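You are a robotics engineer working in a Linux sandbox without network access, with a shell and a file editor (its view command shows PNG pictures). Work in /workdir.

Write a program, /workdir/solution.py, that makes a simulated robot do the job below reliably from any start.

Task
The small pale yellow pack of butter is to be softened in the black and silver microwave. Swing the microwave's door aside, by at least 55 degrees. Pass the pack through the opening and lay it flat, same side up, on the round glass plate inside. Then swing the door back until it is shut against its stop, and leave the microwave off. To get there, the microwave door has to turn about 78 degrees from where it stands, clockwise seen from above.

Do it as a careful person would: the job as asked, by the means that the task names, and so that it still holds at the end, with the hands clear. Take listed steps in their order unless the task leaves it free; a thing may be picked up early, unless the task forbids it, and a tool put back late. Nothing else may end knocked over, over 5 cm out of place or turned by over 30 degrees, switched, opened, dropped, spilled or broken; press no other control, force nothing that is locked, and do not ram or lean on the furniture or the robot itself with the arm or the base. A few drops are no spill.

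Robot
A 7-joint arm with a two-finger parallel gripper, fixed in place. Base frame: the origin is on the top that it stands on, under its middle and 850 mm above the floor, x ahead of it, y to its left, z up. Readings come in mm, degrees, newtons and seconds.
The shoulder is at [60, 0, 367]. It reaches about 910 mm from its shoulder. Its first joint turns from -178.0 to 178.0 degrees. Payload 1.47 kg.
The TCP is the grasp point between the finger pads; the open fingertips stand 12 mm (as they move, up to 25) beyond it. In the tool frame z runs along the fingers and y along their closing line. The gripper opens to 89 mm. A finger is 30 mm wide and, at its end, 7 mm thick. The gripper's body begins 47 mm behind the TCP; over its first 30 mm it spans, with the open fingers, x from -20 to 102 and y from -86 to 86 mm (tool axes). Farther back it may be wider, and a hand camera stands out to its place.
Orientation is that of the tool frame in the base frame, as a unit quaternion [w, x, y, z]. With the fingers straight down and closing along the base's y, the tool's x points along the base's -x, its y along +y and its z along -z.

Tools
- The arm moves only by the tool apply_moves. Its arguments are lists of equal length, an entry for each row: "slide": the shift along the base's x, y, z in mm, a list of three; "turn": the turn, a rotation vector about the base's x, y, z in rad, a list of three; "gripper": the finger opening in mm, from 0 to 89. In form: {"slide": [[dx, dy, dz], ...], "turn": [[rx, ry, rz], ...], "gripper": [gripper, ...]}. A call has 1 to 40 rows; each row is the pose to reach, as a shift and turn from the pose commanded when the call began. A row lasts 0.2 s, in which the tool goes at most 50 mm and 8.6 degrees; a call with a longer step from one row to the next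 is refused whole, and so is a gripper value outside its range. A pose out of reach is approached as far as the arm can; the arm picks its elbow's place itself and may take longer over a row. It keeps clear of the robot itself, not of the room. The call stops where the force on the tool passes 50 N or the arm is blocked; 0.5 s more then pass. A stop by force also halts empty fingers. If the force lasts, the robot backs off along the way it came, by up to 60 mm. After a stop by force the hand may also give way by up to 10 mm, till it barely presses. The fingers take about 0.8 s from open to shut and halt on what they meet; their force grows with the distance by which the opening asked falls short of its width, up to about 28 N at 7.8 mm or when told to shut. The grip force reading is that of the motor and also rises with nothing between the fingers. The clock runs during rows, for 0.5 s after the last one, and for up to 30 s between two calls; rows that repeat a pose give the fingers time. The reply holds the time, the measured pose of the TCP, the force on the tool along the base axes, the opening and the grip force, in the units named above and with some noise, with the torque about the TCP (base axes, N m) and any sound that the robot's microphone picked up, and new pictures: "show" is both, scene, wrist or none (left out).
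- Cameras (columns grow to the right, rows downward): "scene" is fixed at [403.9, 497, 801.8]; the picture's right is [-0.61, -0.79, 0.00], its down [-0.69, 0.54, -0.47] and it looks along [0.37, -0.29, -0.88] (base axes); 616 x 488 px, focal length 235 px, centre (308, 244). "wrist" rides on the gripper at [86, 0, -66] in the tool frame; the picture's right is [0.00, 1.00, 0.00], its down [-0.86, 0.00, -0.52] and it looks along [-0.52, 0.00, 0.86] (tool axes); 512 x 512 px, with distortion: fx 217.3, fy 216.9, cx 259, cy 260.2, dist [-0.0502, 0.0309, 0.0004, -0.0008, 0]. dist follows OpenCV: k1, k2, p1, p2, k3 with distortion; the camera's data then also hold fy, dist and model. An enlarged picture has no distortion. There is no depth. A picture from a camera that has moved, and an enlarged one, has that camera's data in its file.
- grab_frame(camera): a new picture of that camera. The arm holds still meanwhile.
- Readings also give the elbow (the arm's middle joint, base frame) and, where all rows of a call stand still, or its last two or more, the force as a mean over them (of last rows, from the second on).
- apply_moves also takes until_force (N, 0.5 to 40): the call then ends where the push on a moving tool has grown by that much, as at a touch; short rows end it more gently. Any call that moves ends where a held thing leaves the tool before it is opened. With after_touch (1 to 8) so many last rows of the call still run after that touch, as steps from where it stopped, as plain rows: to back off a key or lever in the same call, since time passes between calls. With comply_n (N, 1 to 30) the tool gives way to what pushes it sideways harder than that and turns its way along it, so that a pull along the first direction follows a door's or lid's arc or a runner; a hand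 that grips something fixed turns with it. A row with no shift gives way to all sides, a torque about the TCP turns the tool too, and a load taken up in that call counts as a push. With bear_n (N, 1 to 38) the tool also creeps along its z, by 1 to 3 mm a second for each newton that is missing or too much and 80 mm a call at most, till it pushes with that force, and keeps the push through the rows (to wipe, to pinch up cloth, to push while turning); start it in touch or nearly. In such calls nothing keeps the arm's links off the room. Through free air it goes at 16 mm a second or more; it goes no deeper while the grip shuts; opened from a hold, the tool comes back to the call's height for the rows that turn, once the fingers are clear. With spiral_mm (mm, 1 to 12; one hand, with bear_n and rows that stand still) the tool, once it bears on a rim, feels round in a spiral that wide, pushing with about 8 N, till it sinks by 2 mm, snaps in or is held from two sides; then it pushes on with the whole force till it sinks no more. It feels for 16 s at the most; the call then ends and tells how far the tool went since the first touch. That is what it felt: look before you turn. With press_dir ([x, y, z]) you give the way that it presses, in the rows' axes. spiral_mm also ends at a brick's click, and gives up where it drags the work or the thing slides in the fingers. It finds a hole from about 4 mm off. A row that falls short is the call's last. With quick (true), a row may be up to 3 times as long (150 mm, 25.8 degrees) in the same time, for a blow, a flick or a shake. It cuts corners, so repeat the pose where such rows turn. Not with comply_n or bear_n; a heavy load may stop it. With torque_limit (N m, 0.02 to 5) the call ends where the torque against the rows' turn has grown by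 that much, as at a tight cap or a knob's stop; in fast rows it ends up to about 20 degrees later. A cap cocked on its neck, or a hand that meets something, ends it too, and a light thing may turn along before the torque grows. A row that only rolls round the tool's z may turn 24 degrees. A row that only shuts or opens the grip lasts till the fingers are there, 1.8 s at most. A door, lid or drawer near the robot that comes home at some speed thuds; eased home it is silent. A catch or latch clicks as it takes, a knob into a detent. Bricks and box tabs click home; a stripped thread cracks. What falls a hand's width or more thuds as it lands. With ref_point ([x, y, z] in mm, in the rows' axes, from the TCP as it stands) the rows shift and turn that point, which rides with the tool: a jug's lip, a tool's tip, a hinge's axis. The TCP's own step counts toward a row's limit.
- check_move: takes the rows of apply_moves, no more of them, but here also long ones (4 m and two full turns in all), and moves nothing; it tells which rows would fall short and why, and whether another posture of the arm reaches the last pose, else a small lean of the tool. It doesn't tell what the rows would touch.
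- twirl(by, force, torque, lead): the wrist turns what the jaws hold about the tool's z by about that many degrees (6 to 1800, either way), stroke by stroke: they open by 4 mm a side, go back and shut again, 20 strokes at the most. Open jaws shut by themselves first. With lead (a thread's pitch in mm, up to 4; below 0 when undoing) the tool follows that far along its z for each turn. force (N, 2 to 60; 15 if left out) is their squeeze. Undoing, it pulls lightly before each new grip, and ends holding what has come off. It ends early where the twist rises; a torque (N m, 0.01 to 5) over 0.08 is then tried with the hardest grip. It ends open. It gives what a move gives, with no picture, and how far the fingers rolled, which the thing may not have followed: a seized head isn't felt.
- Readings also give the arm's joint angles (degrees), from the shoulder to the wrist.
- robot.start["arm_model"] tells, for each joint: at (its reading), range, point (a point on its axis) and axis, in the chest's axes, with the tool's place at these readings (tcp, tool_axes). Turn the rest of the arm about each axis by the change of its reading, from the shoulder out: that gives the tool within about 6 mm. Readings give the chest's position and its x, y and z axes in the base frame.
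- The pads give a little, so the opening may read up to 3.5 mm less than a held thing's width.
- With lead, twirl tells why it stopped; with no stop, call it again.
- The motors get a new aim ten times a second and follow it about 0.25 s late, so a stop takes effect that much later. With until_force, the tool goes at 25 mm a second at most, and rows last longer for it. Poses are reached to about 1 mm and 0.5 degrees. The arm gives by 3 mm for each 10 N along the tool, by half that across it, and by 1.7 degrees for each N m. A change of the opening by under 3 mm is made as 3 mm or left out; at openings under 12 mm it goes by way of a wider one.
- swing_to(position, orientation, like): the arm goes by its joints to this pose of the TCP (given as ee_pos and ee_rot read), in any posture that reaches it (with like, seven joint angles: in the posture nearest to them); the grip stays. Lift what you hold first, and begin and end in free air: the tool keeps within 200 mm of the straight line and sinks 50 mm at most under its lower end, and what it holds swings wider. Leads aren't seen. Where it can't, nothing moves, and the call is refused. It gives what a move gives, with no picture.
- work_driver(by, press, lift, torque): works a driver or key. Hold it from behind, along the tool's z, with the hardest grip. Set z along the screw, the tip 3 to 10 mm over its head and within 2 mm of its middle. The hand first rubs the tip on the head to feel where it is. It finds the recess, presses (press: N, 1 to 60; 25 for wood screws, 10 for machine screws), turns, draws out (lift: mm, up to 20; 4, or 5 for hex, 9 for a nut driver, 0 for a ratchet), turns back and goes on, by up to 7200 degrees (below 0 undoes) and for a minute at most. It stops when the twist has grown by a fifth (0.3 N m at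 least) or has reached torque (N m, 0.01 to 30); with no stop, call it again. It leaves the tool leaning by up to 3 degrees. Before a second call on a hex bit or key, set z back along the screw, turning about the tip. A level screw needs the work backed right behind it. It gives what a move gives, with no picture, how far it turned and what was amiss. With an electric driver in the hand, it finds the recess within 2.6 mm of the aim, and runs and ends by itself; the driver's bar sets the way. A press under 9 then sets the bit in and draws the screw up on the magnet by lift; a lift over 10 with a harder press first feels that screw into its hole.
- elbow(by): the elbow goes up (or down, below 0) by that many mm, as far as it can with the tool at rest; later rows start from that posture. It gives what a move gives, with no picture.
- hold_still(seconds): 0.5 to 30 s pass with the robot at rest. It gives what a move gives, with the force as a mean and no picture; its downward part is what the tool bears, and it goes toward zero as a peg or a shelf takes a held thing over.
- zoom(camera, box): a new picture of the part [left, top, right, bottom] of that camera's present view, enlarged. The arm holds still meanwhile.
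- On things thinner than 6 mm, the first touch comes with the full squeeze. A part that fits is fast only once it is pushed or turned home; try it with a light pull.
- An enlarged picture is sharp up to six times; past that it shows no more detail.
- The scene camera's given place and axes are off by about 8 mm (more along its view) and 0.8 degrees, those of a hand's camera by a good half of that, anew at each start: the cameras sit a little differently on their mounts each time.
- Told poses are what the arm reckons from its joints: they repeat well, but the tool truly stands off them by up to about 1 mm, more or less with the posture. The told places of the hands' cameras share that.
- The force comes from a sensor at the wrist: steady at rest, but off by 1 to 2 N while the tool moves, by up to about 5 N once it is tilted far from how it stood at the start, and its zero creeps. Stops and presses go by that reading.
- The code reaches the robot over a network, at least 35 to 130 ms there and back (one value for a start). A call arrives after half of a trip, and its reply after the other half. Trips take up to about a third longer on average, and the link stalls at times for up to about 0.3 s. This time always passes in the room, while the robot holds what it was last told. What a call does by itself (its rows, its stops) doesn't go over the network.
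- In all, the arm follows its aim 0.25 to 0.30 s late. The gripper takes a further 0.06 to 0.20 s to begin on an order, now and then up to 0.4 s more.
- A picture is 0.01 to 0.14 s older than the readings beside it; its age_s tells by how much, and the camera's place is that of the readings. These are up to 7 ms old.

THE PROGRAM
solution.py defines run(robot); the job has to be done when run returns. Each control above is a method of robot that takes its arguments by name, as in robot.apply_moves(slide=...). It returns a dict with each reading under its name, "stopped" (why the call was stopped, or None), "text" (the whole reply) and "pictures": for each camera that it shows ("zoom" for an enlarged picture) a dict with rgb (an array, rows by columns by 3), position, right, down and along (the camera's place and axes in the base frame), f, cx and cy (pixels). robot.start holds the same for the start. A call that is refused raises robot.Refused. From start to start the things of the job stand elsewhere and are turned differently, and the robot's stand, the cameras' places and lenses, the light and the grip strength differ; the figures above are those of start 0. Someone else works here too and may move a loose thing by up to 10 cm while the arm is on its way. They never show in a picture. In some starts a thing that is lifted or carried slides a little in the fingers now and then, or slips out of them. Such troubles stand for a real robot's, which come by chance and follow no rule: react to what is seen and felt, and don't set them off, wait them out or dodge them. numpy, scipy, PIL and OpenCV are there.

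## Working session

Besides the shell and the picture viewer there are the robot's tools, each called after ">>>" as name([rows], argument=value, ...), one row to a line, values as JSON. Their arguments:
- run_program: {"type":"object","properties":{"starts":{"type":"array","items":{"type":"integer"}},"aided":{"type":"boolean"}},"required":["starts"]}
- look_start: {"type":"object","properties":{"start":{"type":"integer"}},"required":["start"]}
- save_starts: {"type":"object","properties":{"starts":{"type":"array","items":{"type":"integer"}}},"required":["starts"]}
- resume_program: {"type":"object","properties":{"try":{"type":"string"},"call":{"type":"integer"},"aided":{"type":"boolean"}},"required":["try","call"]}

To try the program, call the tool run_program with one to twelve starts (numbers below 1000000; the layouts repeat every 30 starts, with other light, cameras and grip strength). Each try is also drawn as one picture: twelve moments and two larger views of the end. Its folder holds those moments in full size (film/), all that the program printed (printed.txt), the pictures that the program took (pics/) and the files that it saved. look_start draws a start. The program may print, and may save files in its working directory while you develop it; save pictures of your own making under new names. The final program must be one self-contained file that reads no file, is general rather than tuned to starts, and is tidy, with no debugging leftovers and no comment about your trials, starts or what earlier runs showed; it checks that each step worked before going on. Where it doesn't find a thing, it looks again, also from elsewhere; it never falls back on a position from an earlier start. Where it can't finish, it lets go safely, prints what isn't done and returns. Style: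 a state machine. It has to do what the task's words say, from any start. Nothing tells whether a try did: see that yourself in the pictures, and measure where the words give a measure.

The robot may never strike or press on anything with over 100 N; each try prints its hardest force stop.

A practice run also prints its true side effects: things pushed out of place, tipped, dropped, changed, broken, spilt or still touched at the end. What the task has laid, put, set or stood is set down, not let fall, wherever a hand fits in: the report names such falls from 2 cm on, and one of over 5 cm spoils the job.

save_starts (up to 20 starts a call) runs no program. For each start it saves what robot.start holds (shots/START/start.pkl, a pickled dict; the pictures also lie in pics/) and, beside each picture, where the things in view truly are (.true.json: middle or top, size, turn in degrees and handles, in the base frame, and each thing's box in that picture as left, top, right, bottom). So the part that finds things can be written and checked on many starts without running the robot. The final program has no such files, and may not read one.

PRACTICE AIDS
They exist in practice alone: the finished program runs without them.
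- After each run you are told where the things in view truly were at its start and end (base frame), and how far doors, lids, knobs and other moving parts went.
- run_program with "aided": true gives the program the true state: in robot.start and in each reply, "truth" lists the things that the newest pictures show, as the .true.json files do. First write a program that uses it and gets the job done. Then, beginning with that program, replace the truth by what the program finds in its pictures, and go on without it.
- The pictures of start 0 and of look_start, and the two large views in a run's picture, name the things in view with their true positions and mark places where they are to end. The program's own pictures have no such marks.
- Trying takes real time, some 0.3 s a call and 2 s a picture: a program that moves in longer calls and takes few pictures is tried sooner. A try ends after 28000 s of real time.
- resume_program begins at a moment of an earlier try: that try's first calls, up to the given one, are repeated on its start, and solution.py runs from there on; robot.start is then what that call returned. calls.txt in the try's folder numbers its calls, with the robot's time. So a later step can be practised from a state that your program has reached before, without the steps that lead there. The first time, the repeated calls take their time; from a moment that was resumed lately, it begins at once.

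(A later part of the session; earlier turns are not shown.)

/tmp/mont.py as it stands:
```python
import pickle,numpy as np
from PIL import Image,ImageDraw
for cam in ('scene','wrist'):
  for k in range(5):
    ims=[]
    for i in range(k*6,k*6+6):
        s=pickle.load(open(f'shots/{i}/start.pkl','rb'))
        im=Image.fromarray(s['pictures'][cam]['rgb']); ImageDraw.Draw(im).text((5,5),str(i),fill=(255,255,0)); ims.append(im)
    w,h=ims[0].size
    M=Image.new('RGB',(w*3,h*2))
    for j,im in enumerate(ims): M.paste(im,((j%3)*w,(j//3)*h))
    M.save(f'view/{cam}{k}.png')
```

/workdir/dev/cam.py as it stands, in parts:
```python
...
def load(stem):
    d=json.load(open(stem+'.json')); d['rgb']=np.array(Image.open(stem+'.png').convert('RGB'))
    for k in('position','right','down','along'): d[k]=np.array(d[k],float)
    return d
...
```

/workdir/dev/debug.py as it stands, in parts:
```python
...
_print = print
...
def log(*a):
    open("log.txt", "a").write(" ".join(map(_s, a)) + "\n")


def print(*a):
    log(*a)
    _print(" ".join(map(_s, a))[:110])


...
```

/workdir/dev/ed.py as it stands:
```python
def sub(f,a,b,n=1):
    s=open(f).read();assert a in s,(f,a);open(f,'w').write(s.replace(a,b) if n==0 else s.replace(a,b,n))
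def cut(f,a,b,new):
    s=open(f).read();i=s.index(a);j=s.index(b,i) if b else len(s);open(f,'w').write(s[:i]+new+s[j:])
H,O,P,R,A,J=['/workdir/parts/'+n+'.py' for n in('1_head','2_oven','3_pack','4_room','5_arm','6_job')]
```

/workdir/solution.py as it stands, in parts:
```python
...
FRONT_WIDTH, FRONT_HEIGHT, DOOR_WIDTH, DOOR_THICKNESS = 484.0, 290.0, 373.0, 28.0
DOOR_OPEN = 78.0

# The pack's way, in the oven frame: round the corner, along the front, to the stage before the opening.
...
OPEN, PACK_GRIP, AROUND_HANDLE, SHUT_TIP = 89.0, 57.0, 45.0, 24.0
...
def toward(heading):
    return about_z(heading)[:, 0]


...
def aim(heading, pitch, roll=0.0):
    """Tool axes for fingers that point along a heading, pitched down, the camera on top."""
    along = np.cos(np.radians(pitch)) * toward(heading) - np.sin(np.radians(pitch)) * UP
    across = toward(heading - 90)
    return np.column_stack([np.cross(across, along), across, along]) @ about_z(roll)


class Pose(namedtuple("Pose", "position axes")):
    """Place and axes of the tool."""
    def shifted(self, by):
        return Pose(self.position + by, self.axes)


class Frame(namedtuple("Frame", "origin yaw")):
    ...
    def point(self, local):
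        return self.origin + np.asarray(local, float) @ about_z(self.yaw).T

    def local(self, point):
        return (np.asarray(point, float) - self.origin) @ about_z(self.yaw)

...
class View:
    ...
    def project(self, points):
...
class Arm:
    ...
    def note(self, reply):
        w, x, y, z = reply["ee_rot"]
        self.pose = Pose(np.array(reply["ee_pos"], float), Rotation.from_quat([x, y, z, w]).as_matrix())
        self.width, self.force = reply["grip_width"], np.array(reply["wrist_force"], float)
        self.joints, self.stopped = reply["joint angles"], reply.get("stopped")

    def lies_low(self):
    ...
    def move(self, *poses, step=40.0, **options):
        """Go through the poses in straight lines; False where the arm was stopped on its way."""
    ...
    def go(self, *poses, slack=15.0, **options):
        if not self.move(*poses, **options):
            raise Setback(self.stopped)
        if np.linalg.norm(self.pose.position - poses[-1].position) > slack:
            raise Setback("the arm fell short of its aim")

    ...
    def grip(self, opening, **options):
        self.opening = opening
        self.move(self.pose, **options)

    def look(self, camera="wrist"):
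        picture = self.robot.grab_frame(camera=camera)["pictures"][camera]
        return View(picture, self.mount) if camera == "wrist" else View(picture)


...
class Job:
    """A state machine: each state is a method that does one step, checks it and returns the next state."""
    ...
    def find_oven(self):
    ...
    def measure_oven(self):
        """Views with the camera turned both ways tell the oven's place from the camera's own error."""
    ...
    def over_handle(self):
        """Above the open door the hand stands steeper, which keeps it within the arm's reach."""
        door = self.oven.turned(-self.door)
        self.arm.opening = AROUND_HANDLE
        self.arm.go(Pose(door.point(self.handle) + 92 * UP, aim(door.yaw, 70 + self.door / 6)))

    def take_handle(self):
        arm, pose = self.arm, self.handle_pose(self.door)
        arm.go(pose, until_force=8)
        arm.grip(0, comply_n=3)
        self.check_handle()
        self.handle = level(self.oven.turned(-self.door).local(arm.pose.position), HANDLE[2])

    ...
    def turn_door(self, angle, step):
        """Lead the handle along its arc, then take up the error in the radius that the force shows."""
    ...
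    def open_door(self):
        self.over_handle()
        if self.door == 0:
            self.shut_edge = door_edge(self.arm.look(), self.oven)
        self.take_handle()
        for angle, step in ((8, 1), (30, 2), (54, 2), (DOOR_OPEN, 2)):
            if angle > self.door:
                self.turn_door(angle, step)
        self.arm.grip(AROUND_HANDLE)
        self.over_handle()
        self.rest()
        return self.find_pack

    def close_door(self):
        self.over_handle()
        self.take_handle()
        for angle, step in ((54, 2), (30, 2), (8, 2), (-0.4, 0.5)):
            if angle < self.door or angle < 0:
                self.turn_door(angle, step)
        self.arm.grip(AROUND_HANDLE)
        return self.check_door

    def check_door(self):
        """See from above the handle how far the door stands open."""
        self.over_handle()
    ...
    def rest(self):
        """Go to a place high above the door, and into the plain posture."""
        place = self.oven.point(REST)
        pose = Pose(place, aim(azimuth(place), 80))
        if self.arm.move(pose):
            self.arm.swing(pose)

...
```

```bash
cd /workdir && cat parts/2_oven.py parts/3_pack.py parts/4_room.py
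```

```text
# ---------------------------------------------------------------- finding the microwave

def whiteness(view):
    return view.rgb[..., 1:].min(-1).astype(np.float32)


def display_spots(view):
    """Places where cyan light could be the display, the brightest first."""
    rgb = view.rgb.astype(int)
    cyan = rgb[..., 1:].min(-1) - rgb[..., 0]
    glow = (cyan > 18) & (rgb[..., 2] > 100)
    count, labels = cv2.connectedComponents(cv2.dilate(glow.astype(np.uint8), np.ones((7, 7), np.uint8)))
    spots = []
    for label in range(1, count):
        rows, columns = np.nonzero(glow & (labels == label))
        spot = view.at_height([columns.mean(), rows.mean()], DISPLAY.middle[2])
        if len(rows) >= 6 and np.linalg.norm(spot - SHOULDER) < 1200:
            spots.append((cyan[rows, columns].sum(), spot))
    return [spot for _, spot in sorted(spots, key=lambda s: -s[0])[:5]]


def mark_contrast(view, white, frame, mark, shifts):
    """How much brighter than its black ground a mark is, for each of its possible shifts."""
    along = np.linspace(-0.4, 0.4, 9) * mark.width
    inside = grid([0], along, [0]).reshape(-1, 3)
    around = np.vstack([grid([0], along[::2], [-mark.height, mark.height]).reshape(-1, 3),
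                        grid([0], [-mark.width / 2 - 11, mark.width / 2 + 11], [0]).reshape(-1, 3)])
    points = mark.middle + shifts[:, None] + np.vstack([inside, around])
    values = sample(white, view.project(frame.point(points)))
    bright = np.sort(values[:, :len(inside)], 1)[:, 1:-2].mean(1)
    dark = np.sort(values[:, len(inside):], 1)[:, -4:].mean(1)
    return np.nan_to_num(bright - 1.5 * dark, nan=-255)


def best_shift(view, white, frame, mark, reach):
    steps = np.arange(-reach, reach + 1, 3.0)
    shifts = grid([0], steps, steps).reshape(-1, 3)
    contrast = mark_contrast(view, white, frame, mark, shifts)
    return contrast.max(), shifts[contrast.argmax()]


def spot_oven(view):
    """A rough oven frame from the display and the door's logo in one view, or None."""
    white = cv2.GaussianBlur(whiteness(view), (0, 0), 0.8)
    best, found = 25.0, None
    for spot in display_spots(view):
        for yaw in heading_of(spot - view.position) + np.arange(-75, 75, 1.5):
            frame = Frame(spot - about_z(yaw) @ DISPLAY.middle, yaw)
            score = min(best_shift(view, white, frame, LOGO, 12)[0],
                        best_shift(view, white, frame, DISPLAY, 6)[0])
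            if score > best:
                best, found = score, frame
    return found


def mark_pixel(view, frame, mark, reach):
    """The pixel of a mark's middle near where the frame puts it, or None."""
    white = whiteness(view)
    contrast, shift = best_shift(view, cv2.GaussianBlur(white, (0, 0), 0.8), frame, mark, reach)
    if contrast < 20:
        return None
    middle = mark.middle + shift
    half_width, half_height = mark.width / 2 + 10, mark.height / 2 + 7
    patch = grid([0], np.arange(-half_width, half_width + 0.1), np.arange(-half_height, half_height + 0.1))[0]
    for _ in range(3):
        values = np.nan_to_num(sample(white, view.project(frame.point(middle + patch))))
        weight = np.clip(values / np.percentile(values, 95) - 0.4, 0, 0.3)
        middle = middle + (patch * weight[..., None]).sum((0, 1)) / weight.sum()
    return view.project(frame.point(middle))


def fit_oven(pictures, rough):
    """The oven frame and the hand camera's mount error that best explain the marks, or None."""
    likely_error = np.array([30, 30, 5, 3.5, 3.5, 4.5, 0.5, 0.5, 0.5])
    best = guess = np.r_[rough.origin[:2], rough.yaw, np.zeros(6)]
    sights = []

    def frame(x):
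        return Frame(level(x, 0), x[2])

    def misses(x, seen):
        pixels = [View(picture, x[3:]).project(frame(x).point(mark.middle)) - pixel
                  for picture, mark, pixel in seen]
        return np.concatenate([np.ravel(pixels) / 0.5, (x - guess) / likely_error])

    for picture in pictures:
        for mark, reach in ((DISPLAY, 60), (LOGO, 24)):
            pixel = mark_pixel(View(picture, best[3:]), frame(best), mark, reach)
            if pixel is not None:
                more = sights + [(picture, mark, pixel)]
                fit = least_squares(misses, best, args=(more,))
                if np.abs(fit.fun).max() < 5:
                    best, sights = fit.x, more
    displays, logos = (sum(sight[1] is mark for sight in sights) for mark in (DISPLAY, LOGO))
    return (frame(best), best[3:]) if displays >= 3 and logos >= 2 else None


def door_edge(view, oven):
    """Where the door's top front edge shows near the handle, as x in the oven frame."""
    across = np.arange(-45, 16, 0.5)
    strip = grid(across, np.arange(-325, -275, 2), [FRONT_HEIGHT])[:, :, 0]
    profile = sample(view.rgb[..., 0].astype(np.float32), view.project(oven.point(strip))).mean(1)
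    return across[2 + np.argmax(profile[:-4] - profile[4:])]


# ---------------------------------------------------------------- finding the pack

Sight = namedtuple("Sight", "contrast pack")


def log_colours(view):
    return np.log(cv2.GaussianBlur(view.rgb.astype(np.float32), (0, 0), 0.7) + 12)


def paleness(view):
    """High on the pack, low on the brown worktop."""
    red, green, blue = cv2.split(log_colours(view))
    return green - 0.4 * red


def brightness(view):
    """High on the pack, lower on the grey plate."""
    return 5 * log_colours(view)[..., 1]


def step_across(view, image, corners):
    """How much of the outline of each set of corners shows as a step down outward, from -1 to 1."""
    pixels = view.project(corners)
    spans = pixels[:, None] - pixels[:, :, None]
    normals = spans[..., ::-1] * [1, -1]
    on_outline = ((normals @ spans.swapaxes(-1, -2)).max(-1) < 1e-6) & spans.any(-1)
    box, start, _ = np.nonzero(on_outline)
    lengths = np.linalg.norm(spans[on_outline], axis=1)
    girth = np.bincount(box, lengths, len(corners)) + 1e-6
    outward = (normals[on_outline] * (np.maximum(1.5, girth[box] / 110) / lengths)[:, None])[:, None]
    along = pixels[box, start][:, None] + spans[on_outline][:, None] * np.linspace(0.1, 0.9, 12)[:, None]
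    steps = sum(sample(image, along - k * outward) - sample(image, along + k * outward) for k in (0.4, 1.0))
    return np.bincount(box, lengths * np.nan_to_num(np.tanh(steps / 0.6)).mean(1), len(corners)) / girth


def outline_contrast(view, image, places, size):
    """How well boxes at these places (x, y, z, yaw) and their top faces stand out."""
    box = grid([-0.49, 0.49], [-0.49, 0.49], [0.03, 0.97]).reshape(-1, 3) * size
    turns = Rotation.from_rotvec(places[:, 3:] * UP, degrees=True).as_matrix()
    corners = places[:, None, :3] + box @ turns.swapaxes(1, 2)
    return (step_across(view, image, corners) + step_across(view, image, corners[:, 1::2])) / 2


def pale_patches(view, image, near, reach, size):
    """Rough frames of the places where a top face of this size is paler than its ground on all sides."""
    cell = 4.0
    steps = np.arange(-reach - 80, reach + 80, cell)
    places = near + grid(steps, steps, [size[2]])[:, :, 0]
    flat = sample(image, view.project(places))
    seen = np.isfinite(flat) & (np.linalg.norm(places - near, axis=-1) < reach + size[2])
    flat = np.nan_to_num(flat, nan=float(image.mean()))

    def mean_over(part):
        return cv2.filter2D(flat, -1, part / part.sum())

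    offsets = grid(*[np.arange(-80, 81, cell)] * 2, [0])[:, :, 0]
    yaws, responses = np.arange(0, 180, 15), []
    for yaw in yaws:
        x, y, _ = np.moveaxis(offsets @ about_z(yaw), -1, 0)
        long, wide = np.abs(x) < size[0] / 2, np.abs(y) < size[1] / 2
        sides = [mean_over(beside & (np.abs(way - length / 2 - 11) < 8))
                 for way, length, beside in ((x, size[0], wide), (-x, size[0], wide),
                                             (y, size[1], long), (-y, size[1], long))]
        responses.append(mean_over(long & wide) - np.sort(sides, 0)[2:].mean(0))
    response, best_yaw = np.max(responses, 0) * seen, yaws[np.argmax(responses, 0)]
    peaks = np.argwhere((response >= cv2.dilate(response, np.ones((9, 9)))) & (response > 0.03))
    peaks = sorted(map(tuple, peaks), key=lambda peak: -response[peak])[:12]
    return [Frame(level(places[peak], near[2]), best_yaw[peak]) for peak in peaks]


def looks_like_butter(view, pack, size):
    """Whether the brighter part of the top face is yellow, or bleached white by the light."""
    top = grid(np.linspace(-0.4, 0.4, 9), np.linspace(-0.4, 0.4, 7), [1]).reshape(-1, 3) * size
    channels = cv2.split(log_colours(view))
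    colours = np.stack([sample(channel, view.project(pack.point(top))) for channel in channels], -1)
    if np.isnan(colours).any():
        return False
    red, green, blue = np.median(colours[colours[:, 1] >= np.median(colours[:, 1])], 0)
    return green - red > -0.3 and (green - blue > 0.12 or green > channels[1].max() - 0.15)


def fit_box(views, images, trials, size):
    """The best box near the most promising of these places (x, y, z, yaw)."""
    def contrast(places):
        return np.mean([outline_contrast(view, image, places, size) for view, image in zip(views, images)], 0)

    steps = np.arange(-2, 3)
    nearby = grid(steps, steps, [0], steps).reshape(-1, 4)
    best = Sight(0.0, None)
    for place in trials[np.argsort(-contrast(trials))[:3]]:
        for step in (2.0, 1.0, 0.4):
            scores = contrast(place + step * nearby)
            place = place + step * nearby[scores.argmax()]
        if scores.max() > best.contrast:
            best = Sight(scores.max(), Frame(place[:3], place[3]))
    return best


def find_pack(views, near, reach, shade=paleness, size=PACK):
    """The best box on the level of `near` and within reach of it, by all these views together."""
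    images = [shade(view) for view in views]
    steps = np.arange(-24, 25, 6)
    around = grid(steps, steps, [0], np.arange(0, 180, 10)).reshape(-1, 4)
    tried, sights = [], [Sight(0.0, None)]
    for view, image in zip(views, images):
        for patch in pale_patches(view, image, near, reach, size):
            known = any(np.linalg.norm(patch.origin - place) < 15 for place in tried)
            if not known and looks_like_butter(view, patch, size):
                tried.append(patch.origin)
                sights.append(fit_box(views, images, np.r_[patch.origin, 0] + around, size))
    return max(sights, key=lambda sight: sight.contrast)


def find_leaning_pack(view, oven):
    """The best box at the sill, at the mean height of a pack with one end on the sill."""
    places = oven.point(SILL + grid([-12, 0, 12, 24], np.arange(-80, 81, 8), [0]).reshape(-1, 3))
    trials = np.array([np.r_[place, oven.yaw + turn] for place in places for turn in range(-10, 41, 10)])
    return fit_box([view], [paleness(view)], trials, PACK)


# ---------------------------------------------------------------- keeping clear of other things

def height_map(view, others):
    """Each pixel's height, by sweeping a level plane till the other views match; NaN if low or unsure."""
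    clear = np.ones(view.rgb.shape[:2], np.uint8)
    for part in HAND_IN_PICTURE:
        cv2.fillPoly(clear, [np.array(part)], 0)

    def texture(of):
        colours = log_colours(of)
        return colours - cv2.GaussianBlur(colours, (0, 0), 3)

    def local_product(a, b):
        return cv2.blur(cv2.transform(a * b, np.ones((1, 3))), (7, 7))

    size = clear.shape[::-1]
    coarse = grid(np.arange(3.5, size[0], 8), np.arange(3.5, size[1], 8)).swapaxes(0, 1)
    own, theirs = texture(view), [texture(other) for other in others]
    own_power = local_product(own, own) + 2e-3
    heights = np.r_[-900, -600, -400, -300, -200, -150, -110, -80, -60, -45, -30, -20, np.arange(-12, 220, 4.0)]
    agreement = []
    for height in heights:
        plane = view.at_height(coarse, height)
        total, count = 0, 0
        for other, image in zip(others, theirs):
            pixels = cv2.resize(other.project(plane).astype(np.float32), size)
            warped = cv2.remap(image, pixels, None, cv2.INTER_LINEAR)
            seen = cv2.remap(clear, pixels, None, cv2.INTER_NEAREST)
            total += seen * local_product(own, warped) / np.sqrt(own_power * (local_product(warped, warped) + 2e-3))
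            count += seen
        agreement.append(total / np.maximum(count, 1) * (count >= 2))
    agreement = np.array(agreement)
    best, height = agreement.max(0), heights[agreement.argmax(0)]
    sure = (best > 0.7) & (best > agreement[heights <= 8].max(0) + 0.15) & (height > 15) & (height < heights[-1])
    sure &= cv2.erode(clear, np.ones((9, 9)), borderValue=0) > 0
    return np.where(sure, height, np.nan).astype(np.float32)


def things_around(views, pack):
    """Points on whatever stands on the worktop, but for the pack, that three views agree on."""
    maps = [height_map(view, [other for other in views if other is not view]) for view in views]
    clouds = [np.zeros((0, 3))]
    for view, heights in zip(views, maps):
        rows, columns = np.nonzero(np.isfinite(heights[::2, ::2]))
        if 0 < len(rows) < 32000:
            cloud = view.at_height(2 * np.column_stack([columns, rows]), heights[2 * rows, 2 * columns][:, None])
            votes = sum(np.abs(sample(theirs, other.project(cloud).round()) - cloud[:, 2]) < 9
                        for other, theirs in zip(views, maps))
            clouds.append(cloud[votes >= 3])
    points = np.unique(np.round(np.vstack(clouds) / 5), axis=0) * 5
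    points = points[(np.abs(pack.local(points) - PACK * UP / 2) > PACK / 2 + [24, 24, 20]).any(1)]
    points = points[cKDTree(points).query_ball_point(points, 20, return_length=True) >= 14]
    return np.vstack([points, points - 15 * UP])


def oven_points(oven, door_angle):
    """Points on the microwave's control panel, side, front and open door."""
    heights = np.arange(10, FRONT_HEIGHT + 1, 14)
    panel = grid([0], np.arange(-FRONT_WIDTH, -DOOR_WIDTH, 14), heights)
    dial = DIAL + grid([0], [-20, 0, 20], [-20, 0, 20])
    side = grid(np.arange(0, 200, 14), [-FRONT_WIDTH], heights)
    front = grid([DOOR_THICKNESS], np.arange(-DOOR_WIDTH, 0, 14), heights).reshape(-1, 3)
    body = np.vstack([part.reshape(-1, 3) for part in (panel, dial, side, front)])
    return np.vstack([oven.point(body), oven.turned(-door_angle).point(front)])


def between(start, poses, step, turn):
    """The poses of a path in steps no longer than these."""
    path = []
    for end in poses:
        shift = end.position - start.position
        twist = Rotation.from_matrix(end.axes @ start.axes.T).as_rotvec(degrees=True)
        count = int(max(1, np.ceil(np.linalg.norm(shift) / step), np.ceil(np.linalg.norm(twist) / turn)))
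        for part in np.arange(1, count + 1) / count:
            path.append(Pose(start.position + part * shift,
                             Rotation.from_rotvec(part * twist, degrees=True).as_matrix() @ start.axes))
        start = end
    return path


def clearance(points, hand, poses):
    """The least distance, up to 40 mm, between the points and the hand on its way through these poses."""
    least = 40.0
    for position, axes in [poses[0]] + between(poses[0], poses[1:], 20, 15):
        local = (points - position) @ axes
        local = local[((local > hand[:, 0].min(0) - least) & (local < hand[:, 1].max(0) + least)).all(1), None]
        gaps = np.maximum(np.maximum(hand[:, 0] - local, local - hand[:, 1]), 0)
        least = np.linalg.norm(gaps, axis=-1).min(initial=least)
    return least


def outward(heading, place):
    """The same heading, counted so that turning to it from the arm's own stays in the wrist's range."""
    return azimuth(place) + wrap(heading - azimuth(place))


def beside(oven, place):
    return oven.local(place)[1] < -FRONT_WIDTH


def route_to_stage(oven, place, heading):
    """Poses that carry the pack, held from above, low over the worktop to the front of the opening."""
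    corner, stage = oven.point(CORNER), oven.point(STAGE)
    lane = [oven.point(spot) for spot in LANE]
    heading = outward(heading, place)
    if beside(oven, place):
        along = outward(oven.yaw + 90, corner)
        stops = [(corner, heading), (corner, (heading + along) / 2), (corner, along), (lane[0], along)]
        heading = along
    else:
        stops = []
    stops += [(lane[1], heading), (stage, (heading + azimuth(stage)) / 2), (stage, azimuth(stage))]
    return [Pose(level(spot, TOP_GRIP_HEIGHT + 10), aim(way, 90)) for spot, way in stops]


def among(pose, poses):
    return any(np.linalg.norm(pose.position - other.position) < 50 and np.trace(pose.axes.T @ other.axes) > 2.85
               for other in poses)


Grip = namedtuple("Grip", "room pose slide")


def plan_grip(points, blocked, oven, pack):
    """The best grip from above. The hand comes down on the pack, or at one end of it and slides along."""
    plans = []
    for heading in (pack.yaw, pack.yaw + 180):
        if abs(wrap(heading - azimuth(pack.origin))) > 160:
            continue
        for shift, slide in ((0, 0), (-14, 0), (14, 0), (0, -55), (0, 55)):
            pose = Pose(level(pack.origin + shift * toward(heading), TOP_GRIP_HEIGHT), aim(heading, 90))
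            entry = pose.shifted(slide * toward(heading))
            path = [entry.shifted(200 * UP), entry, pose, pose.shifted(10 * UP)]
            path += route_to_stage(oven, pose.position, heading)[:-2]
            room = 0 if among(pose, blocked) else clearance(points, OPEN_HAND, path)
            effort = abs(shift) / 3 + abs(slide) / 8 + abs(wrap(heading - oven.yaw - 60)) / 60
            plans.append((min(room, 25) - effort + 25 * (room >= ENOUGH_ROOM), Grip(room, pose, slide)))
    return max(plans, key=lambda plan: plan[0])[1]


def is_staged(oven, pack):
    """Whether the pack lies before the opening and points into it."""
    x, y, _ = oven.local(pack.origin)
    return -115 < x < -15 and -275 < y < -170 and -22 < wrap(pack.yaw - azimuth(pack.origin), 180) < 10


def drag_goal(points, oven, pack):
    """The nearest place on the pack's way where it can be taken; the corner if there is none."""
    if not beside(oven, pack.origin):
        goals = oven.point(np.vstack([np.linspace(*LANE, 8), STAGE - [12, 8, 0], STAGE - [25, 8, 0]]))
        distances = np.linalg.norm(goals - pack.origin, axis=1)
        for index in np.argsort(distances):
            there = Frame(goals[index], pack.yaw)
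            if distances[index] > 25 and (is_staged(oven, there) or plan_grip(points, [], oven, there).room >= 12):
                return there.origin
    return oven.point(CORNER)


def drag_entry(pose):
    return pose.shifted(8 * UP - 60 * pose.axes[:, 2])


def plan_drag(points, blocked, pack, pull):
    """The best pose of the shut fingers with their tip on the pack's top and the wrist leading the way out."""
    points = points[np.linalg.norm(points - pack.origin - pull / 2, axis=1) < 480]

    def tip_on(spot, axes):
        return Pose(pack.point(level(spot, PACK[2])) - SHUT_TIP * axes[:, 2], axes)

    def room_on_way(pose):
        entry = drag_entry(pose)
        path = [entry.shifted(150 * UP), entry, pose.shifted(8 * UP), pose, pose.shifted(pull),
                entry.shifted(pull), entry.shifted(pull + 150 * UP)]
        return min(clearance(points, SHUT_HAND, path), 15)

    plans = []
    for swivel, lean in grid([-60, -30, 0, 30, 60], [-48, -30, 30, 48]).reshape(-1, 2):
        axes = aim(azimuth(pack.origin) + swivel, 90) @ Rotation.from_euler("x", lean, degrees=True).as_matrix()
        middle = tip_on((0, 0), axes)
        wrist = middle.position + pull - 300 * axes[:, 2]
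        awkward = 100 * (axes[:, 2] @ pull > 0) + 200 * (np.linalg.norm((wrist - SHOULDER)[:2]) > WRIST_REACH)
        promise = room_on_way(middle)
        for spot in grid([-30, -15, 0, 15, 30], [-18, -9, 0, 9, 18]).reshape(-1, 2):
            pose = tip_on(spot, axes)
            room = -100 if among(pose, blocked) else clearance(points, SHUT_HAND, [pose])
            merit = min(room, 15) - np.hypot(spot[0] / 5, spot[1] / 3) - abs(swivel) / 30 - awkward
            plans.append((merit + promise / 2, merit, pose))
    shortlist = sorted(plans, key=lambda plan: -plan[0])[:40]
    return max(shortlist, key=lambda plan: plan[1] + 2 * room_on_way(plan[2]))[2]
```

```bash
cd /workdir && for d in runs/026*; do echo $d; cat $d/printed.txt | cut -c1-400; done; grep -n -A14 "== close_door" runs/025_start118/log.txt | head -70 | cut -c1-200
```

```text
runs/026_start108
open  -0:7 -1:12 -1:17 -3:17 -14:-3 -15:1 -17:4 -20:3 -23:2 -25:2 -28:2 -30:3
close -28:3 -26:2 -24:1 -21:2 -18:2 -16:1 -14:-2 -13:-6 -12:-9 -11:-13 -9:-16 0:3*click grip 11.9
runs/026_start111
open  -0:5 -1:11 -2:15 -6:9 -14:-2 -15:1 -17:3 -20:2 -23:2 -25:2 -28:2 -30:2
close -28:2 -26:1 -23:0 -21:1 -18:1 -15:-0 -14:-4 -13:-6 -11:-9 -9:-13 -1:5*click -0:-2 grip 12.0
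runs/026_start115
open  -0:3 -1:10 -1:16 -1:20 -2:26 -15:-1 -17:2 -19:2 -22:1 -24:1 -27:1 -30:2
close -28:1 -25:-0 -22:0 -20:0 -17:1 -15:-2 -14:-6 -14:-9 -12:-14 -11:-17 -10:-21 1:-1*click grip 12.0
runs/026_start118
open  -0:5 -1:13 -1:18 -2:24 -8:7 -16:1 -17:3 -20:3 -23:3 -26:2 -28:3 -30:3
close -28:2 -26:2 -24:1 -21:1 -18:1 -16:1 -15:-4 -14:-8 -13:-11 -12:-15 -11:-20 -10:-24 1:-5*click grip 12.0
runs/026_start120
open  -0:5 -1:10 -3:12 -13:-4 -14:-2 -15:1 -18:3 -20:2 -22:2 -25:2 -28:2 -30:3
close -28:2 -26:1 -24:1 -21:0 -18:1 -16:2 -14:-2 -13:-4 -11:-8 -10:-10 -1:6*click -0:1 grip 12.0
runs/026_start99
open  -0:6 -1:14 -3:15 -12:-4 -14:1 -15:3 -17:5 -20:4 -22:4 -25:3 -27:4 -30:4
close -28:3 -26:3 -23:2 -20:2 -18:2 -15:2 -14:-0 -13:-3 -11:-6 -9:-9 -0:7*click 0:2 grip 12.0
212:== close_door
213-    362.1 [610.4 178.  319.7] F [ 0.3 -0.3 -0.2] g 45.30 0.10 [ 11  27  12  82 -10  78 147]  
214-    366.4 [611.9 177.2 228.5] F [ 0.5  0.2 -0.1] g 45.30 0.00 [ 15  41  11  74 -18  83 152]  
215-    367.9 [611.6 177.8 228.4] F [-1.2  1.3 -0.2] g 12.00 27.90 [ 15  41  11  74 -18  83 152]  
216-    370.9 [544.7  48.5 228.3] F [-2.9  1.   1. ] g 12.00 27.90 [  4  16  10 114 -24  61 126]  
217-door 53.79 [ -38.9 -346.   228. ]
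218-    374.1 [536.2 -94.7 228.2] F [-2.  -0.7  1.5] g 12.00 28.40 [ -8   7   3 128 -30  42  92]  
219-door 30.01 [ -38.9 -346.3  228. ]
220-    377.2 [ 580.7 -220.6  228.1] F [-3.1 -1.9  2.5] g 12.00 27.70 [-21  16   0 120 -22  29  50]  
221-door 7.92 [ -39.  -346.9  228. ]
222-    381.3 [ 602.9 -253.6  228.2] F [-24.9  14.6  12.8] g 12.00 27.80 [-28  21   4 112 -16  31  33]  
223-door 1.39 [ -38.9 -347.4  228. ]
224-    383.9 [ 599.8 -249.2  227.8] F [ 0.1 -0.6 -0.2] g 44.70 0.00 [-28  21   4 113 -15  32  32]  
225-== check_door
226-    385.2 [ 612.6 -266.8  319. ] F [-0.4 -1.1 -1.5] g 44.70 0.20 [-27  14   3 108 -15  38  32]  
--
235:== close_door
236-    391.6 [ 597.4 -248.4  319.2] F [ 0.2 -0.6 -0.2] g 44.70 0.00 [-16  12  -7 110 -10  41  32]  
237-    395.9 [ 598.7 -249.   226.9] F [ 0.2 -0.7  0.1] g 44.70 0.00 [-16  20  -8 115 -13  28  35]  
238-    397.8 [ 599.2 -248.5  228.2] F [ 2.1  0.5 -0.2] g 12.00 27.80 [-16  20  -8 115 -12  28  35]  
239-    399.6 [ 603.4 -254.   228.1] F [-19.9  16.8   9.8] g 12.00 27.90 [-19  21  -6 113  -9  30  28]  
240-door 1.31 [ -38.8 -346.8  228. ]
241-    402.4 [ 600.4 -249.8  228. ] F [ 0.1 -0.6 -0.2] g 44.70 0.00 [-19  21  -5 113  -9  30  28]  
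242-== check_door
243-    404.4 [ 611.9 -267.3  319.4] F [ 0.1 -0.7 -0.1] g 44.70 0.10 [-17  15  -7 107 -10  38  29]  
244-check_door: the arm fell short of its aim
245-== recover
246-    406.1 [ 611.9 -267.2  319.4] F [ 0.  -0.7 -0.2] g 44.70 0.00 [-17  15  -7 107 -10  38  29]  
247-    408.1 [514.8 -90.9 380.2] F [ 0.2 -0.7  0.1] g 44.70 0.00 [-11 -10   0 122   0  58   0]  
248-    408.9 [515.4 -91.4 379.9] F [ 0.2 -0.8  0. ] g 44.70 0.10 [-11 -10   0 122   0  58   0]  
249-== check_door
--
252:== close_door
253-    413.2 [ 599.4 -249.6  319.4] F [ 0.3 -0.8 -0.1] g 44.70 0.10 [-16  12  -7 109 -10  41  31]  
254-    417.5 [ 598.5 -248.6  228.7] F [ 0.  -0.7 -0.1] g 44.70 0.00 [-15  20  -8 115 -13  27  35]  
255-    418.9 [ 598.8 -248.1  228.9] F [ 0.2 -0.6 -0.3] g 12.00 27.70 [-15  20  -8 115 -13  27  35]  
256-    420.8 [ 602.8 -253.4  228.9] F [-20.4  14.8  10.3] g 12.00 28.50 [-18  21  -6 113  -9  30  28]  
257-door 1.36 [ -39.3 -347.   228. ]
258-    423.4 [ 600.  -249.3  229. ] F [ 0.1 -0.7 -0.3] g 44.70 0.10 [-18  20  -6 113  -9  30  28]  
259-== check_door
260-    425.5 [ 611.8 -266.2  318.5] F [ 0.2 -0.6 -0.2] g 44.70 0.20 [-17  15  -7 107 -10  38  30]  
261-check_door: the arm fell short of its aim
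262-== recover
263-    427.1 [ 611.8 -266.2  318.6] F [ 0.1 -0.8 -0.2] g 44.70 0.00 [-17  15  -7 107 -10  38  30]  
264-    429.2 [514.4 -90.9 380.7] F [ 0.3 -1.1  0.1] g 44.70 0.00 [-11 -10   0 122   0  58   0]  
265-    430.0 [514.7 -91.2 380.6] F [ 0.2 -0.7 -0.1] g 44.70 0.00 [-11 -10   0 122   0  58   0]  
266-== check_door
--
269:== close_door
270-    433.1 [ 597.5 -248.   320. ] F [ 0.4 -1.1 -0.3] g 44.70 0.00 [-16  12  -7 110 -10  41  31]  
271-    437.4 [ 598.2 -248.1  228.1] F [ 0.3 -0.9 -0.1] g 44.70 0.10 [-16  20  -8 115 -12  28  35]  
272-    438.9 [ 598.6 -247.7  228.3] F [ 1.1 -0.2  0. ] g 12.00 27.80 [-16  20  -8 115 -12  28  35]  
273-    440.7 [ 602.6 -253.   228.1] F [-21.1  15.7   9.8] g 12.00 27.80 [-18  21  -6 113 -10  29  29]  
274-door 1.42 [ -39.4 -346.9  228. ]
275-    443.3 [ 599.7 -248.9  227.9] F [ 0.1 -1.  -0.2] g 44.70 0.00 [-18  20  -6 113  -9  30  29]  
276-== check_door
277-    444.6 [ 611.6 -266.5  320.1] F [ 0.3 -1.3 -0.6] g 44.70 0.00 [-17  14  -7 107 -10  38  29]  
278-check_door: the arm fell short of its aim
279-== recover
280-    445.4 [ 611.9 -266.3  320. ] F [ 0.2 -0.9 -0.2] g 44.70 0.00 [-17  14  -7 108 -10  38  29]  
281-    447.5 [514.5 -91.1 380.4] F [ 0.4 -0.8 -0.1] g 44.70 0.10 [-11 -10   0 122   0  58   0]  
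282-    448.3 [514.8 -91.6 380.2] F [ 0.3 -0.8  0. ] g 44.70 0.00 [-11 -10   0 122   0  58   0]  
283-== check_door
--
286:== close_door
287-    451.0 [ 597.9 -247.7  319.6] F [ 0.1 -0.9  0. ] g 44.70 0.00 [-16  12  -7 110 -11  40  32]  
288-    455.3 [ 599.  -248.6  227.7] F [ 0.3 -1.1  0. ] g 44.70 0.10 [-16  20  -8 115 -12  27  34]  
289-    456.7 [ 598.9 -248.3  227.7] F [ 0.8 -0.1  0. ] g 12.00 28.00 [-16  20  -8 115 -12  28  34]  
290-    458.8 [ 602.8 -253.2  227.6] F [-20.6  16.2   8.8] g 12.00 28.00 [-18  21  -6 113 -10  29  29]  
291-door 1.44 [ -39.  -346.8  228. ]
```

```bash
cd /workdir && python3 - <<'E'
import glob,re
for d in sorted(glob.glob('runs/02[1-5]*')):
    try: L=open(d+'/log.txt').read().split('\n')
    except: continue
    g=[float(m.group(1)) for l in L for m in [re.search(r'g 1[12]\.\d+ (\d+\.\d+)',l)] if m]
    ck=[l.split()[0] for l in L if 'click' in l]
    th=[l.split()[0] for l in L if 'thud' in l]
    print(d[5:], 'grip %.0f'%max(g) if g else '', 'click',ck,'thud',th)
E
grep -i -m5 "heard\|sound\|click" runs/024_start130/calls.txt runs/026_start118/calls.txt | cut -c1-300; ls runs/026_start118
```

```text
021_start100 grip 29 click ['131.3'] thud []
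021_start101 grip 28 click ['128.2'] thud []
021_start102 grip 28 click [] thud []
021_start103 grip 28 click ['130.3'] thud []
021_start104 grip 28 click ['187.4'] thud []
021_start105 grip 28 click ['128.0'] thud []
021_start106 grip 28 click ['249.7'] thud []
021_start97 grip 28 click ['231.8'] thud []
021_start98 grip 29 click ['155.0'] thud []
021_start99 grip 28 click ['128.6'] thud []
022_start107 grip 28 click ['129.6'] thud []
022_start108 grip 22 click ['123.3'] thud []
022_start109 grip 24 click ['125.4'] thud []
022_start110 grip 28 click ['137.5'] thud []
022_start111 grip 28 click ['167.2'] thud []
022_start112 grip 28 click ['201.3'] thud []
022_start113 grip 28 click ['165.8'] thud []
022_start114 grip 28 click ['172.5'] thud []
022_start115 grip 28 click ['127.2'] thud []
022_start116 grip 28 click ['126.0'] thud []
023_start117 grip 28 click ['166.9'] thud []
023_start118 grip 28 click ['130.6'] thud []
023_start119 grip 28 click ['125.3'] thud []
023_start120 grip 28 click ['150.4'] thud []
023_start121 grip 28 click ['127.2'] thud []
023_start122 grip 22 click ['141.3'] thud []
023_start123 grip 28 click ['168.5'] thud []
023_start124 grip 22 click ['164.0'] thud []
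023_start125 grip 29 click ['160.4'] thud []
023_start126 grip 28 click ['220.0'] thud []
024_start127 grip 28 click ['183.0'] thud []
024_start128 grip 28 click ['127.3'] thud []
024_start129 grip 28 click ['130.9'] thud []
024_start130 grip 22 click [] thud []
024_start132 grip 28 click ['149.7'] thud []
024_start134 grip 28 click ['164.5'] thud []
024_start136 grip 28 click ['154.8'] thud []
024_start141 grip 28 click ['174.0'] thud []
024_start142 grip 26 click ['131.2'] thud []
024_start144 grip 23 click ['162.3'] thud []
024_start153 grip 28 click ['171.6'] thud []
024_start154 grip 28 click ['206.6'] thud []
025_start118 grip 29 click [] thud []
025_start119 grip 28 click ['328.1'] thud []
025_start128 grip 28 click ['309.4'] thud []
025_start130 grip 22 click ['349.5'] thud []
calls.txt
film
film.png
log.txt
pics
printed.txt
solution.py
```

```bash
cd /workdir && python3 - <<'E'
exec(open('dev/ed.py').read())
sub(A,'''        self.joints, self.stopped = reply["joint angles"], reply.get("stopped")
''','''        self.joints, self.stopped, self.heard = reply["joint angles"], reply.get("stopped"), reply.get("heard") or ""
''')
sub(J,'''                self.turn_door(angle, step)
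        self.arm.grip(AROUND_HANDLE)
        return self.check_door
''','''                self.turn_door(angle, step)
        self.press_home()
        self.arm.grip(AROUND_HANDLE)
        return self.check_door

    def press_home(self):
        """Push on in small steps till the catch clicks, then take the push off again."""
        arm, inward = self.arm, toward(self.oven.yaw)
        for _ in range(12):
            if "click" in arm.heard or -arm.force @ inward > HARDEST_PUSH:
                break
            arm.move(arm.pose.shifted(2.5 * inward))
        for _ in range(12):
            if -arm.force @ inward < 6:
                break
            arm.move(arm.pose.shifted(-2.5 * inward))
''')
sub(H,'DOOR_OPEN = 78.0\n','DOOR_OPEN, HARDEST_PUSH = 78.0, 42.0\n')
E
grep -n "click" runs/024_start127/log.txt | cut -c1-200
cat > dev/friction.py <<'E'


def run(robot):
    job = Job(robot)
    job.find_oven(); job.measure_oven(); job.over_handle(); job.take_handle()
    arm, oven = job.arm, job.oven
    x0 = oven.local(arm.pose.position)[0]
    n = toward(oven.yaw)
    def step(d):
        r = robot.apply_moves(slide=[(d * n).tolist()], turn=[[0, 0, 0]], gripper=[0])
        arm.note(r)
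        return oven.local(arm.pose.position)[0] - x0, arm.force @ n, arm.force[2], r.get("heard", ""), r.get("stopped"), r["finger_force"]
    out = []
    for k in range(14):
        out.append(step(2.5))
        if -out[-1][1] > 40 or out[-1][4]:
            break
    _print("push ", " ".join("%.1f:%.0f/%.0f%s" % (o[0], o[1], o[2], "STOP" if o[4] else "") for o in out), out[-1][5], type(arm.heard))
    for k in range(14):
        if step(-2.5)[1] > -5:
            break
    _print(oven.local(arm.pose.position)[0] - x0)
    arm.grip(45)
    job.over_handle()
E
cat parts/*.py dev/debug.py dev/friction.py > solution.py
```

```text
109:    183.0 [ 245.9 -616.6  227.7] F [-1.2  7.9 -1. ] g 12.00 28.40 [-76  28   4 103 -14  31  28] click 
```

>>> run_program(starts=[108,122,118])

```text
start 108: the program ran to its end; ended at 35 s after 34 calls; force stops 0; side effects: none; picture: runs/027_start108/film.png
truly, at the start (base frame, mm): microwave door middle [668.0, 406.0, 151.0], turned to 0.0 degrees (shut 0.0, open 100.0); butter pack middle [467.0, 66.0, 20.0], turned 16.0 degrees
truly, at the end (base frame, mm): microwave door middle [668.0, 406.0, 151.0], turned to 0.0 degrees (shut 0.0, open 100.0); butter pack middle [467.0, 66.0, 20.0], turned 16.0 degrees; microwave time dial middle [643.0, 162.0, 157.0], turned to -0.0 degrees (shut 0.0, open 330.0); microwave start button middle [652.0, 140.0, 49.0], slid to -0.0 (shut 0.0, open 2.0)
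truly, parts that move: microwave door turns from 0 (shut) to 100 (open) degrees: 0 at the start, 0 to 0 on the way, 0 at the end; microwave time dial turns from 0 (shut) to 330 (open) degrees: -0 at the start, -0 to -0 on the way, -0 at the end; microwave stop button slides from 0 (shut) to 2 (open) mm: -0 at the start, -0 to -0 on the way, -0 at the end; microwave start button slides from 0 (shut) to 2 (open) mm: -0 at the start, -0 to -0 on the way, -0 at the end; microwave turntable turns from 0 (shut) to 90 (open) degrees: 0 at the start, 0 to 0 on the way, 0 at the end; odds unit top drawer slides from 0 (shut) to 410 (open) mm: 0 at the start, 0 to 0 on the way, 0 at the end; rice cooker heat dial turns from 210 (shut) to 0 (open) degrees: 210 at the start, 210 to 210 on the way, 210 at the end
push  0.1:-7/3 0.3:-11/5 0.5:-16/7 0.8:-22/10 3.0:-23/9 5.0:-23/8 7.5:-23/6 14.3:-13/3 16.3:-16/5 16.4:-21/6 16.4:-26/7 16.5:-34/10 16.6:-40/12 21.2 <class 'str'>
16.600190748780317

start 122: the program ran to its end; ended at 39 s after 34 calls; force stops 0; side effects: none; picture: runs/027_start122/film.png
truly, at the start (base frame, mm): microwave door middle [668.0, 406.0, 151.0], turned to 0.0 degrees (shut 0.0, open 100.0); butter pack middle [453.0, 12.0, 20.0], turned -165.0 degrees; microwave time dial middle [643.0, 162.0, 157.0], turned to -0.0 degrees (shut 0.0, open 330.0); microwave start button middle [652.0, 140.0, 49.0], slid to -0.0 (shut 0.0, open 2.0); microwave stop button middle [652.0, 184.0, 49.0], slid to -0.0 (shut 0.0, open 2.0); sandwich press plate middle [320.0, -233.0, 93.0], turned to -0.0 degrees (shut 0.0, open 100.0); rice cooker heat dial middle [737.0, -137.0, 52.0], turned to 210.0 degrees (shut 210.0, open 0.0)
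truly, at the end (base frame, mm): microwave door middle [668.0, 406.0, 151.0], turned to 0.0 degrees (shut 0.0, open 100.0); butter pack middle [453.0, 12.0, 20.0], turned -165.0 degrees; microwave time dial middle [643.0, 162.0, 157.0], turned to -0.0 degrees (shut 0.0, open 330.0); microwave stop button middle [652.0, 184.0, 49.0], slid to -0.0 (shut 0.0, open 2.0); microwave start button middle [652.0, 140.0, 49.0], slid to -0.0 (shut 0.0, open 2.0); microwave turntable middle [848.0, 398.0, 49.0], turned to 0.0 degrees (shut 0.0, open 90.0)
truly, parts that move: microwave door turns from 0 (shut) to 100 (open) degrees: 0 at the start, 0 to 0 on the way, 0 at the end; microwave time dial turns from 0 (shut) to 330 (open) degrees: -0 at the start, -0 to -0 on the way, -0 at the end; microwave start button slides from 0 (shut) to 2 (open) mm: -0 at the start, -0 to -0 on the way, -0 at the end; microwave stop button slides from 0 (shut) to 2 (open) mm: -0 at the start, -0 to -0 on the way, -0 at the end; sandwich press plate turns from 0 (shut) to 100 (open) degrees: -0 at the start, -0 to -0 on the way, -0 at the end; rice cooker heat dial turns from 210 (shut) to 0 (open) degrees: 210 at the start, 210 to 210 on the way, 210 at the end; microwave turntable turns from 0 (shut) to 90 (open) degrees: 0 at the start, 0 to 0 on the way, 0 at the end; odds unit top drawer slides from 0 (shut) to 410 (open) mm: 0 at the start, 0 to 0 on the way, 0 at the end
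push  0.1:-8/3 0.3:-13/6 0.4:-16/7 0.7:-23/9 1.1:-27/8 3.2:-29/11 5.3:-26/8 10.5:-19/4 14.9:-18/4 15.7:-23/6 15.7:-28/6 15.8:-34/8 15.9:-41/11 22.3 <class 'str'>
15.899728294211656

start 118: the program ran to its end; ended at 37 s after 33 calls; force stops 0; side effects: none; picture: runs/027_start118/film.png
truly, at the start (base frame, mm): microwave door middle [760.0, -185.0, 151.0], turned to 0.0 degrees (shut 0.0, open 100.0); butter pack middle [326.0, -357.0, 20.0], turned -148.0 degrees
truly, at the end (base frame, mm): microwave door middle [760.0, -185.0, 151.0], turned to 0.0 degrees (shut 0.0, open 100.0); butter pack middle [326.0, -357.0, 20.0], turned -148.0 degrees; microwave time dial middle [569.0, -340.0, 157.0], turned to -0.0 degrees (shut 0.0, open 330.0); microwave stop button middle [591.0, -331.0, 49.0], slid to -0.0 (shut 0.0, open 2.0); microwave start button middle [559.0, -362.0, 49.0], slid to -0.0 (shut 0.0, open 2.0)
truly, parts that move: microwave door turns from 0 (shut) to 100 (open) degrees: 0 at the start, 0 to 0 on the way, 0 at the end; microwave time dial turns from 0 (shut) to 330 (open) degrees: -0 at the start, -0 to -0 on the way, -0 at the end; microwave stop button slides from 0 (shut) to 2 (open) mm: -0 at the start, -0 to -0 on the way, -0 at the end; microwave start button slides from 0 (shut) to 2 (open) mm: -0 at the start, -0 to -0 on the way, -0 at the end; microwave turntable turns from 0 (shut) to 90 (open) degrees: 0 at the start, 0 to 0 on the way, 0 at the end; rice cooker heat dial turns from 210 (shut) to 0 (open) degrees: 210 at the start, 210 to 210 on the way, 210 at the end
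push  0.1:-5/1 0.3:-13/5 0.5:-18/7 0.6:-24/9 0.9:-29/11 3.0:-31/11 5.0:-31/10 6.7:-31/9 14.4:-19/4 17.5:-19/4 17.6:-26/6 17.6:-32/8 17.7:-40/11 28.2 <class 'str'>
17.81877930994404
```

```bash
cd /workdir && ls runs/027_start108/pics runs/027_start108/film | head -60; cat dev/mont.py; ls shots | head -40; python3 -c "
import json,glob
f=sorted(glob.glob('shots/*/pics/*scene.true.json')+glob.glob('shots/*/*scene.true.json'))[0];print(f);print(json.dumps(json.load(open(f)))[:1500])"
```

```text
runs/027_start108/film:
00_0s.png
01_1s.png
02_1s.png
03_10s.png
04_16s.png
05_16s.png
06_21s.png
07_21s.png
08_27s.png
09_33s.png
10_33s.png
11_35s.png

runs/027_start108/pics:
000_scene.json
000_scene.png
000_wrist.json
000_wrist.png
002_scene.json
002_scene.png
004_wrist.json
004_wrist.png
006_wrist.json
006_wrist.png
008_wrist.json
008_wrist.png
011_wrist.json
011_wrist.png
import sys
from PIL import Image,ImageDraw
def mont(files,out,cols=3,size=None):
    ims=[]
    for f in files:
        im=Image.open(f).convert('RGB') if isinstance(f,str) else Image.fromarray(f)
        if size: im=im.resize((size,int(im.height*size/im.width)),Image.LANCZOS)
        if isinstance(f,str): ImageDraw.Draw(im).text((4,4),'/'.join(f.split('/')[-3:]),fill=(255,255,0))
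        ims.append(im)
    w=max(i.width for i in ims);h=max(i.height for i in ims);cols=min(cols,len(ims))
    M=Image.new('RGB',(w*cols,h*((len(ims)+cols-1)//cols)))
    for j,im in enumerate(ims): M.paste(im,((j%cols)*w,(j//cols)*h))
    M.save(out)
if __name__=='__main__':
    mont(sys.argv[3:],'/workdir/view/m.png',int(sys.argv[1]),int(sys.argv[2]) or None)
0
1
10
11
12
13
14
15
16
17
18
19
2
20
21
22
23
24
25
26
27
28
29
3
4
5
6
7
8
9
shots/0/pics/000_scene.true.json
{"time_s": 0.0, "things": [{"name": "microwave door", "centre": [668.0, 406.0, 151.0], "handles": [[616.0, 246.0, 151.0]], "moves": "turns", "axis": [0.0, 0.0, -1.0], "pivot": [654.0, 593.0, 145.0], "now": 0.0, "shut_open": [0.0, 100.0], "box": [203, 204, 338, 317]}, {"name": "butter pack", "centre": [478.0, 23.0, 20.0], "size": [100.0, 65.0, 40.0], "yaw": 0.0, "tilt": 0, "foot_top_z": [0.0, 40.0], "box": [385, 242, 418, 273]}, {"name": "microwave time dial", "centre": [643.0, 162.0, 157.0], "handles": [[640.0, 162.0, 157.0]], "moves": "turns", "axis": [1.0, 0.0, 0.0], "pivot": [654.0, 162.0, 157.0], "now": -0.0, "shut_open": [0.0, 330.0], "box": [341, 220, 354, 234]}]}
```

```bash
cd /workdir && cat > dev/handle.py <<'E'


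def run(robot):
    import pickle
    job = Job(robot)
    job.find_oven(); job.measure_oven()
    arm, oven = job.arm, job.oven
    pics = []
    arm.opening = 89
    def snap(target):
        v = arm.look()
        px = v.project(oven.point(target))
        box = [int(np.clip(px[0] - 110, 0, 292)), int(np.clip(px[1] - 110, 0, 292))]
        z = robot.zoom(camera="wrist", box=[box[0], box[1], box[0] + 220, box[1] + 220])["pictures"]["zoom"]
        pics.append((v.picture, z))
    job.over_handle(); snap((-38, -347, 250))
    arm.go(Pose(oven.point((-150, -347, 300)), aim(oven.yaw, 50))); snap((-38, -347, 220))
    arm.go(Pose(oven.point((-110, -450, 300)), aim(oven.yaw + 55, 50))); snap((-38, -347, 220))
    arm.go(Pose(oven.point((-60, -450, 330)), aim(oven.yaw + 85, 55))); snap((-38, -347, 220))
    pickle.dump((pics, tuple(oven), arm.mount), open("handle.pkl", "wb"))
    job.rest()
E
cat parts/*.py dev/debug.py dev/handle.py > solution.py
```

```text
(no output)
```

>>> run_program(starts=[108])

```text
start 108: the program ran to its end; ended at 23 s after 24 calls; force stops 0; side effects: none; picture: runs/028_start108/film.png
truly, at the start (base frame, mm): microwave door middle [668.0, 406.0, 151.0], turned to 0.0 degrees (shut 0.0, open 100.0); butter pack middle [467.0, 66.0, 20.0], turned 16.0 degrees
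truly, at the end (base frame, mm): microwave door middle [668.0, 406.0, 151.0], turned to 0.0 degrees (shut 0.0, open 100.0); butter pack middle [467.0, 66.0, 20.0], turned 16.0 degrees; microwave time dial middle [643.0, 162.0, 157.0], turned to -0.0 degrees (shut 0.0, open 330.0); microwave stop button middle [652.0, 184.0, 49.0], slid to -0.0 (shut 0.0, open 2.0); microwave start button middle [652.0, 140.0, 49.0], slid to -0.0 (shut 0.0, open 2.0)
truly, parts that move: microwave door turns from 0 (shut) to 100 (open) degrees: 0 at the start, 0 to 0 on the way, 0 at the end; microwave time dial turns from 0 (shut) to 330 (open) degrees: -0 at the start, -0 to -0 on the way, -0 at the end; microwave stop button slides from 0 (shut) to 2 (open) mm: -0 at the start, -0 to -0 on the way, -0 at the end; microwave start button slides from 0 (shut) to 2 (open) mm: -0 at the start, -0 to -0 on the way, -0 at the end; microwave turntable turns from 0 (shut) to 90 (open) degrees: 0 at the start, 0 to 0 on the way, 0 at the end; rice cooker heat dial turns from 210 (shut) to 0 (open) degrees: 210 at the start, 210 to 210 on the way, 210 at the end
```

```bash
cd /workdir && ls runs/028_start108/pics | grep zoom; python3 dev/mont.py 2 700 runs/028_start108/pics/*zoom*.png
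```

```text
014_zoom.json
014_zoom.png
017_zoom.json
017_zoom.png
021_zoom.json
021_zoom.png
024_zoom.json
024_zoom.png
```

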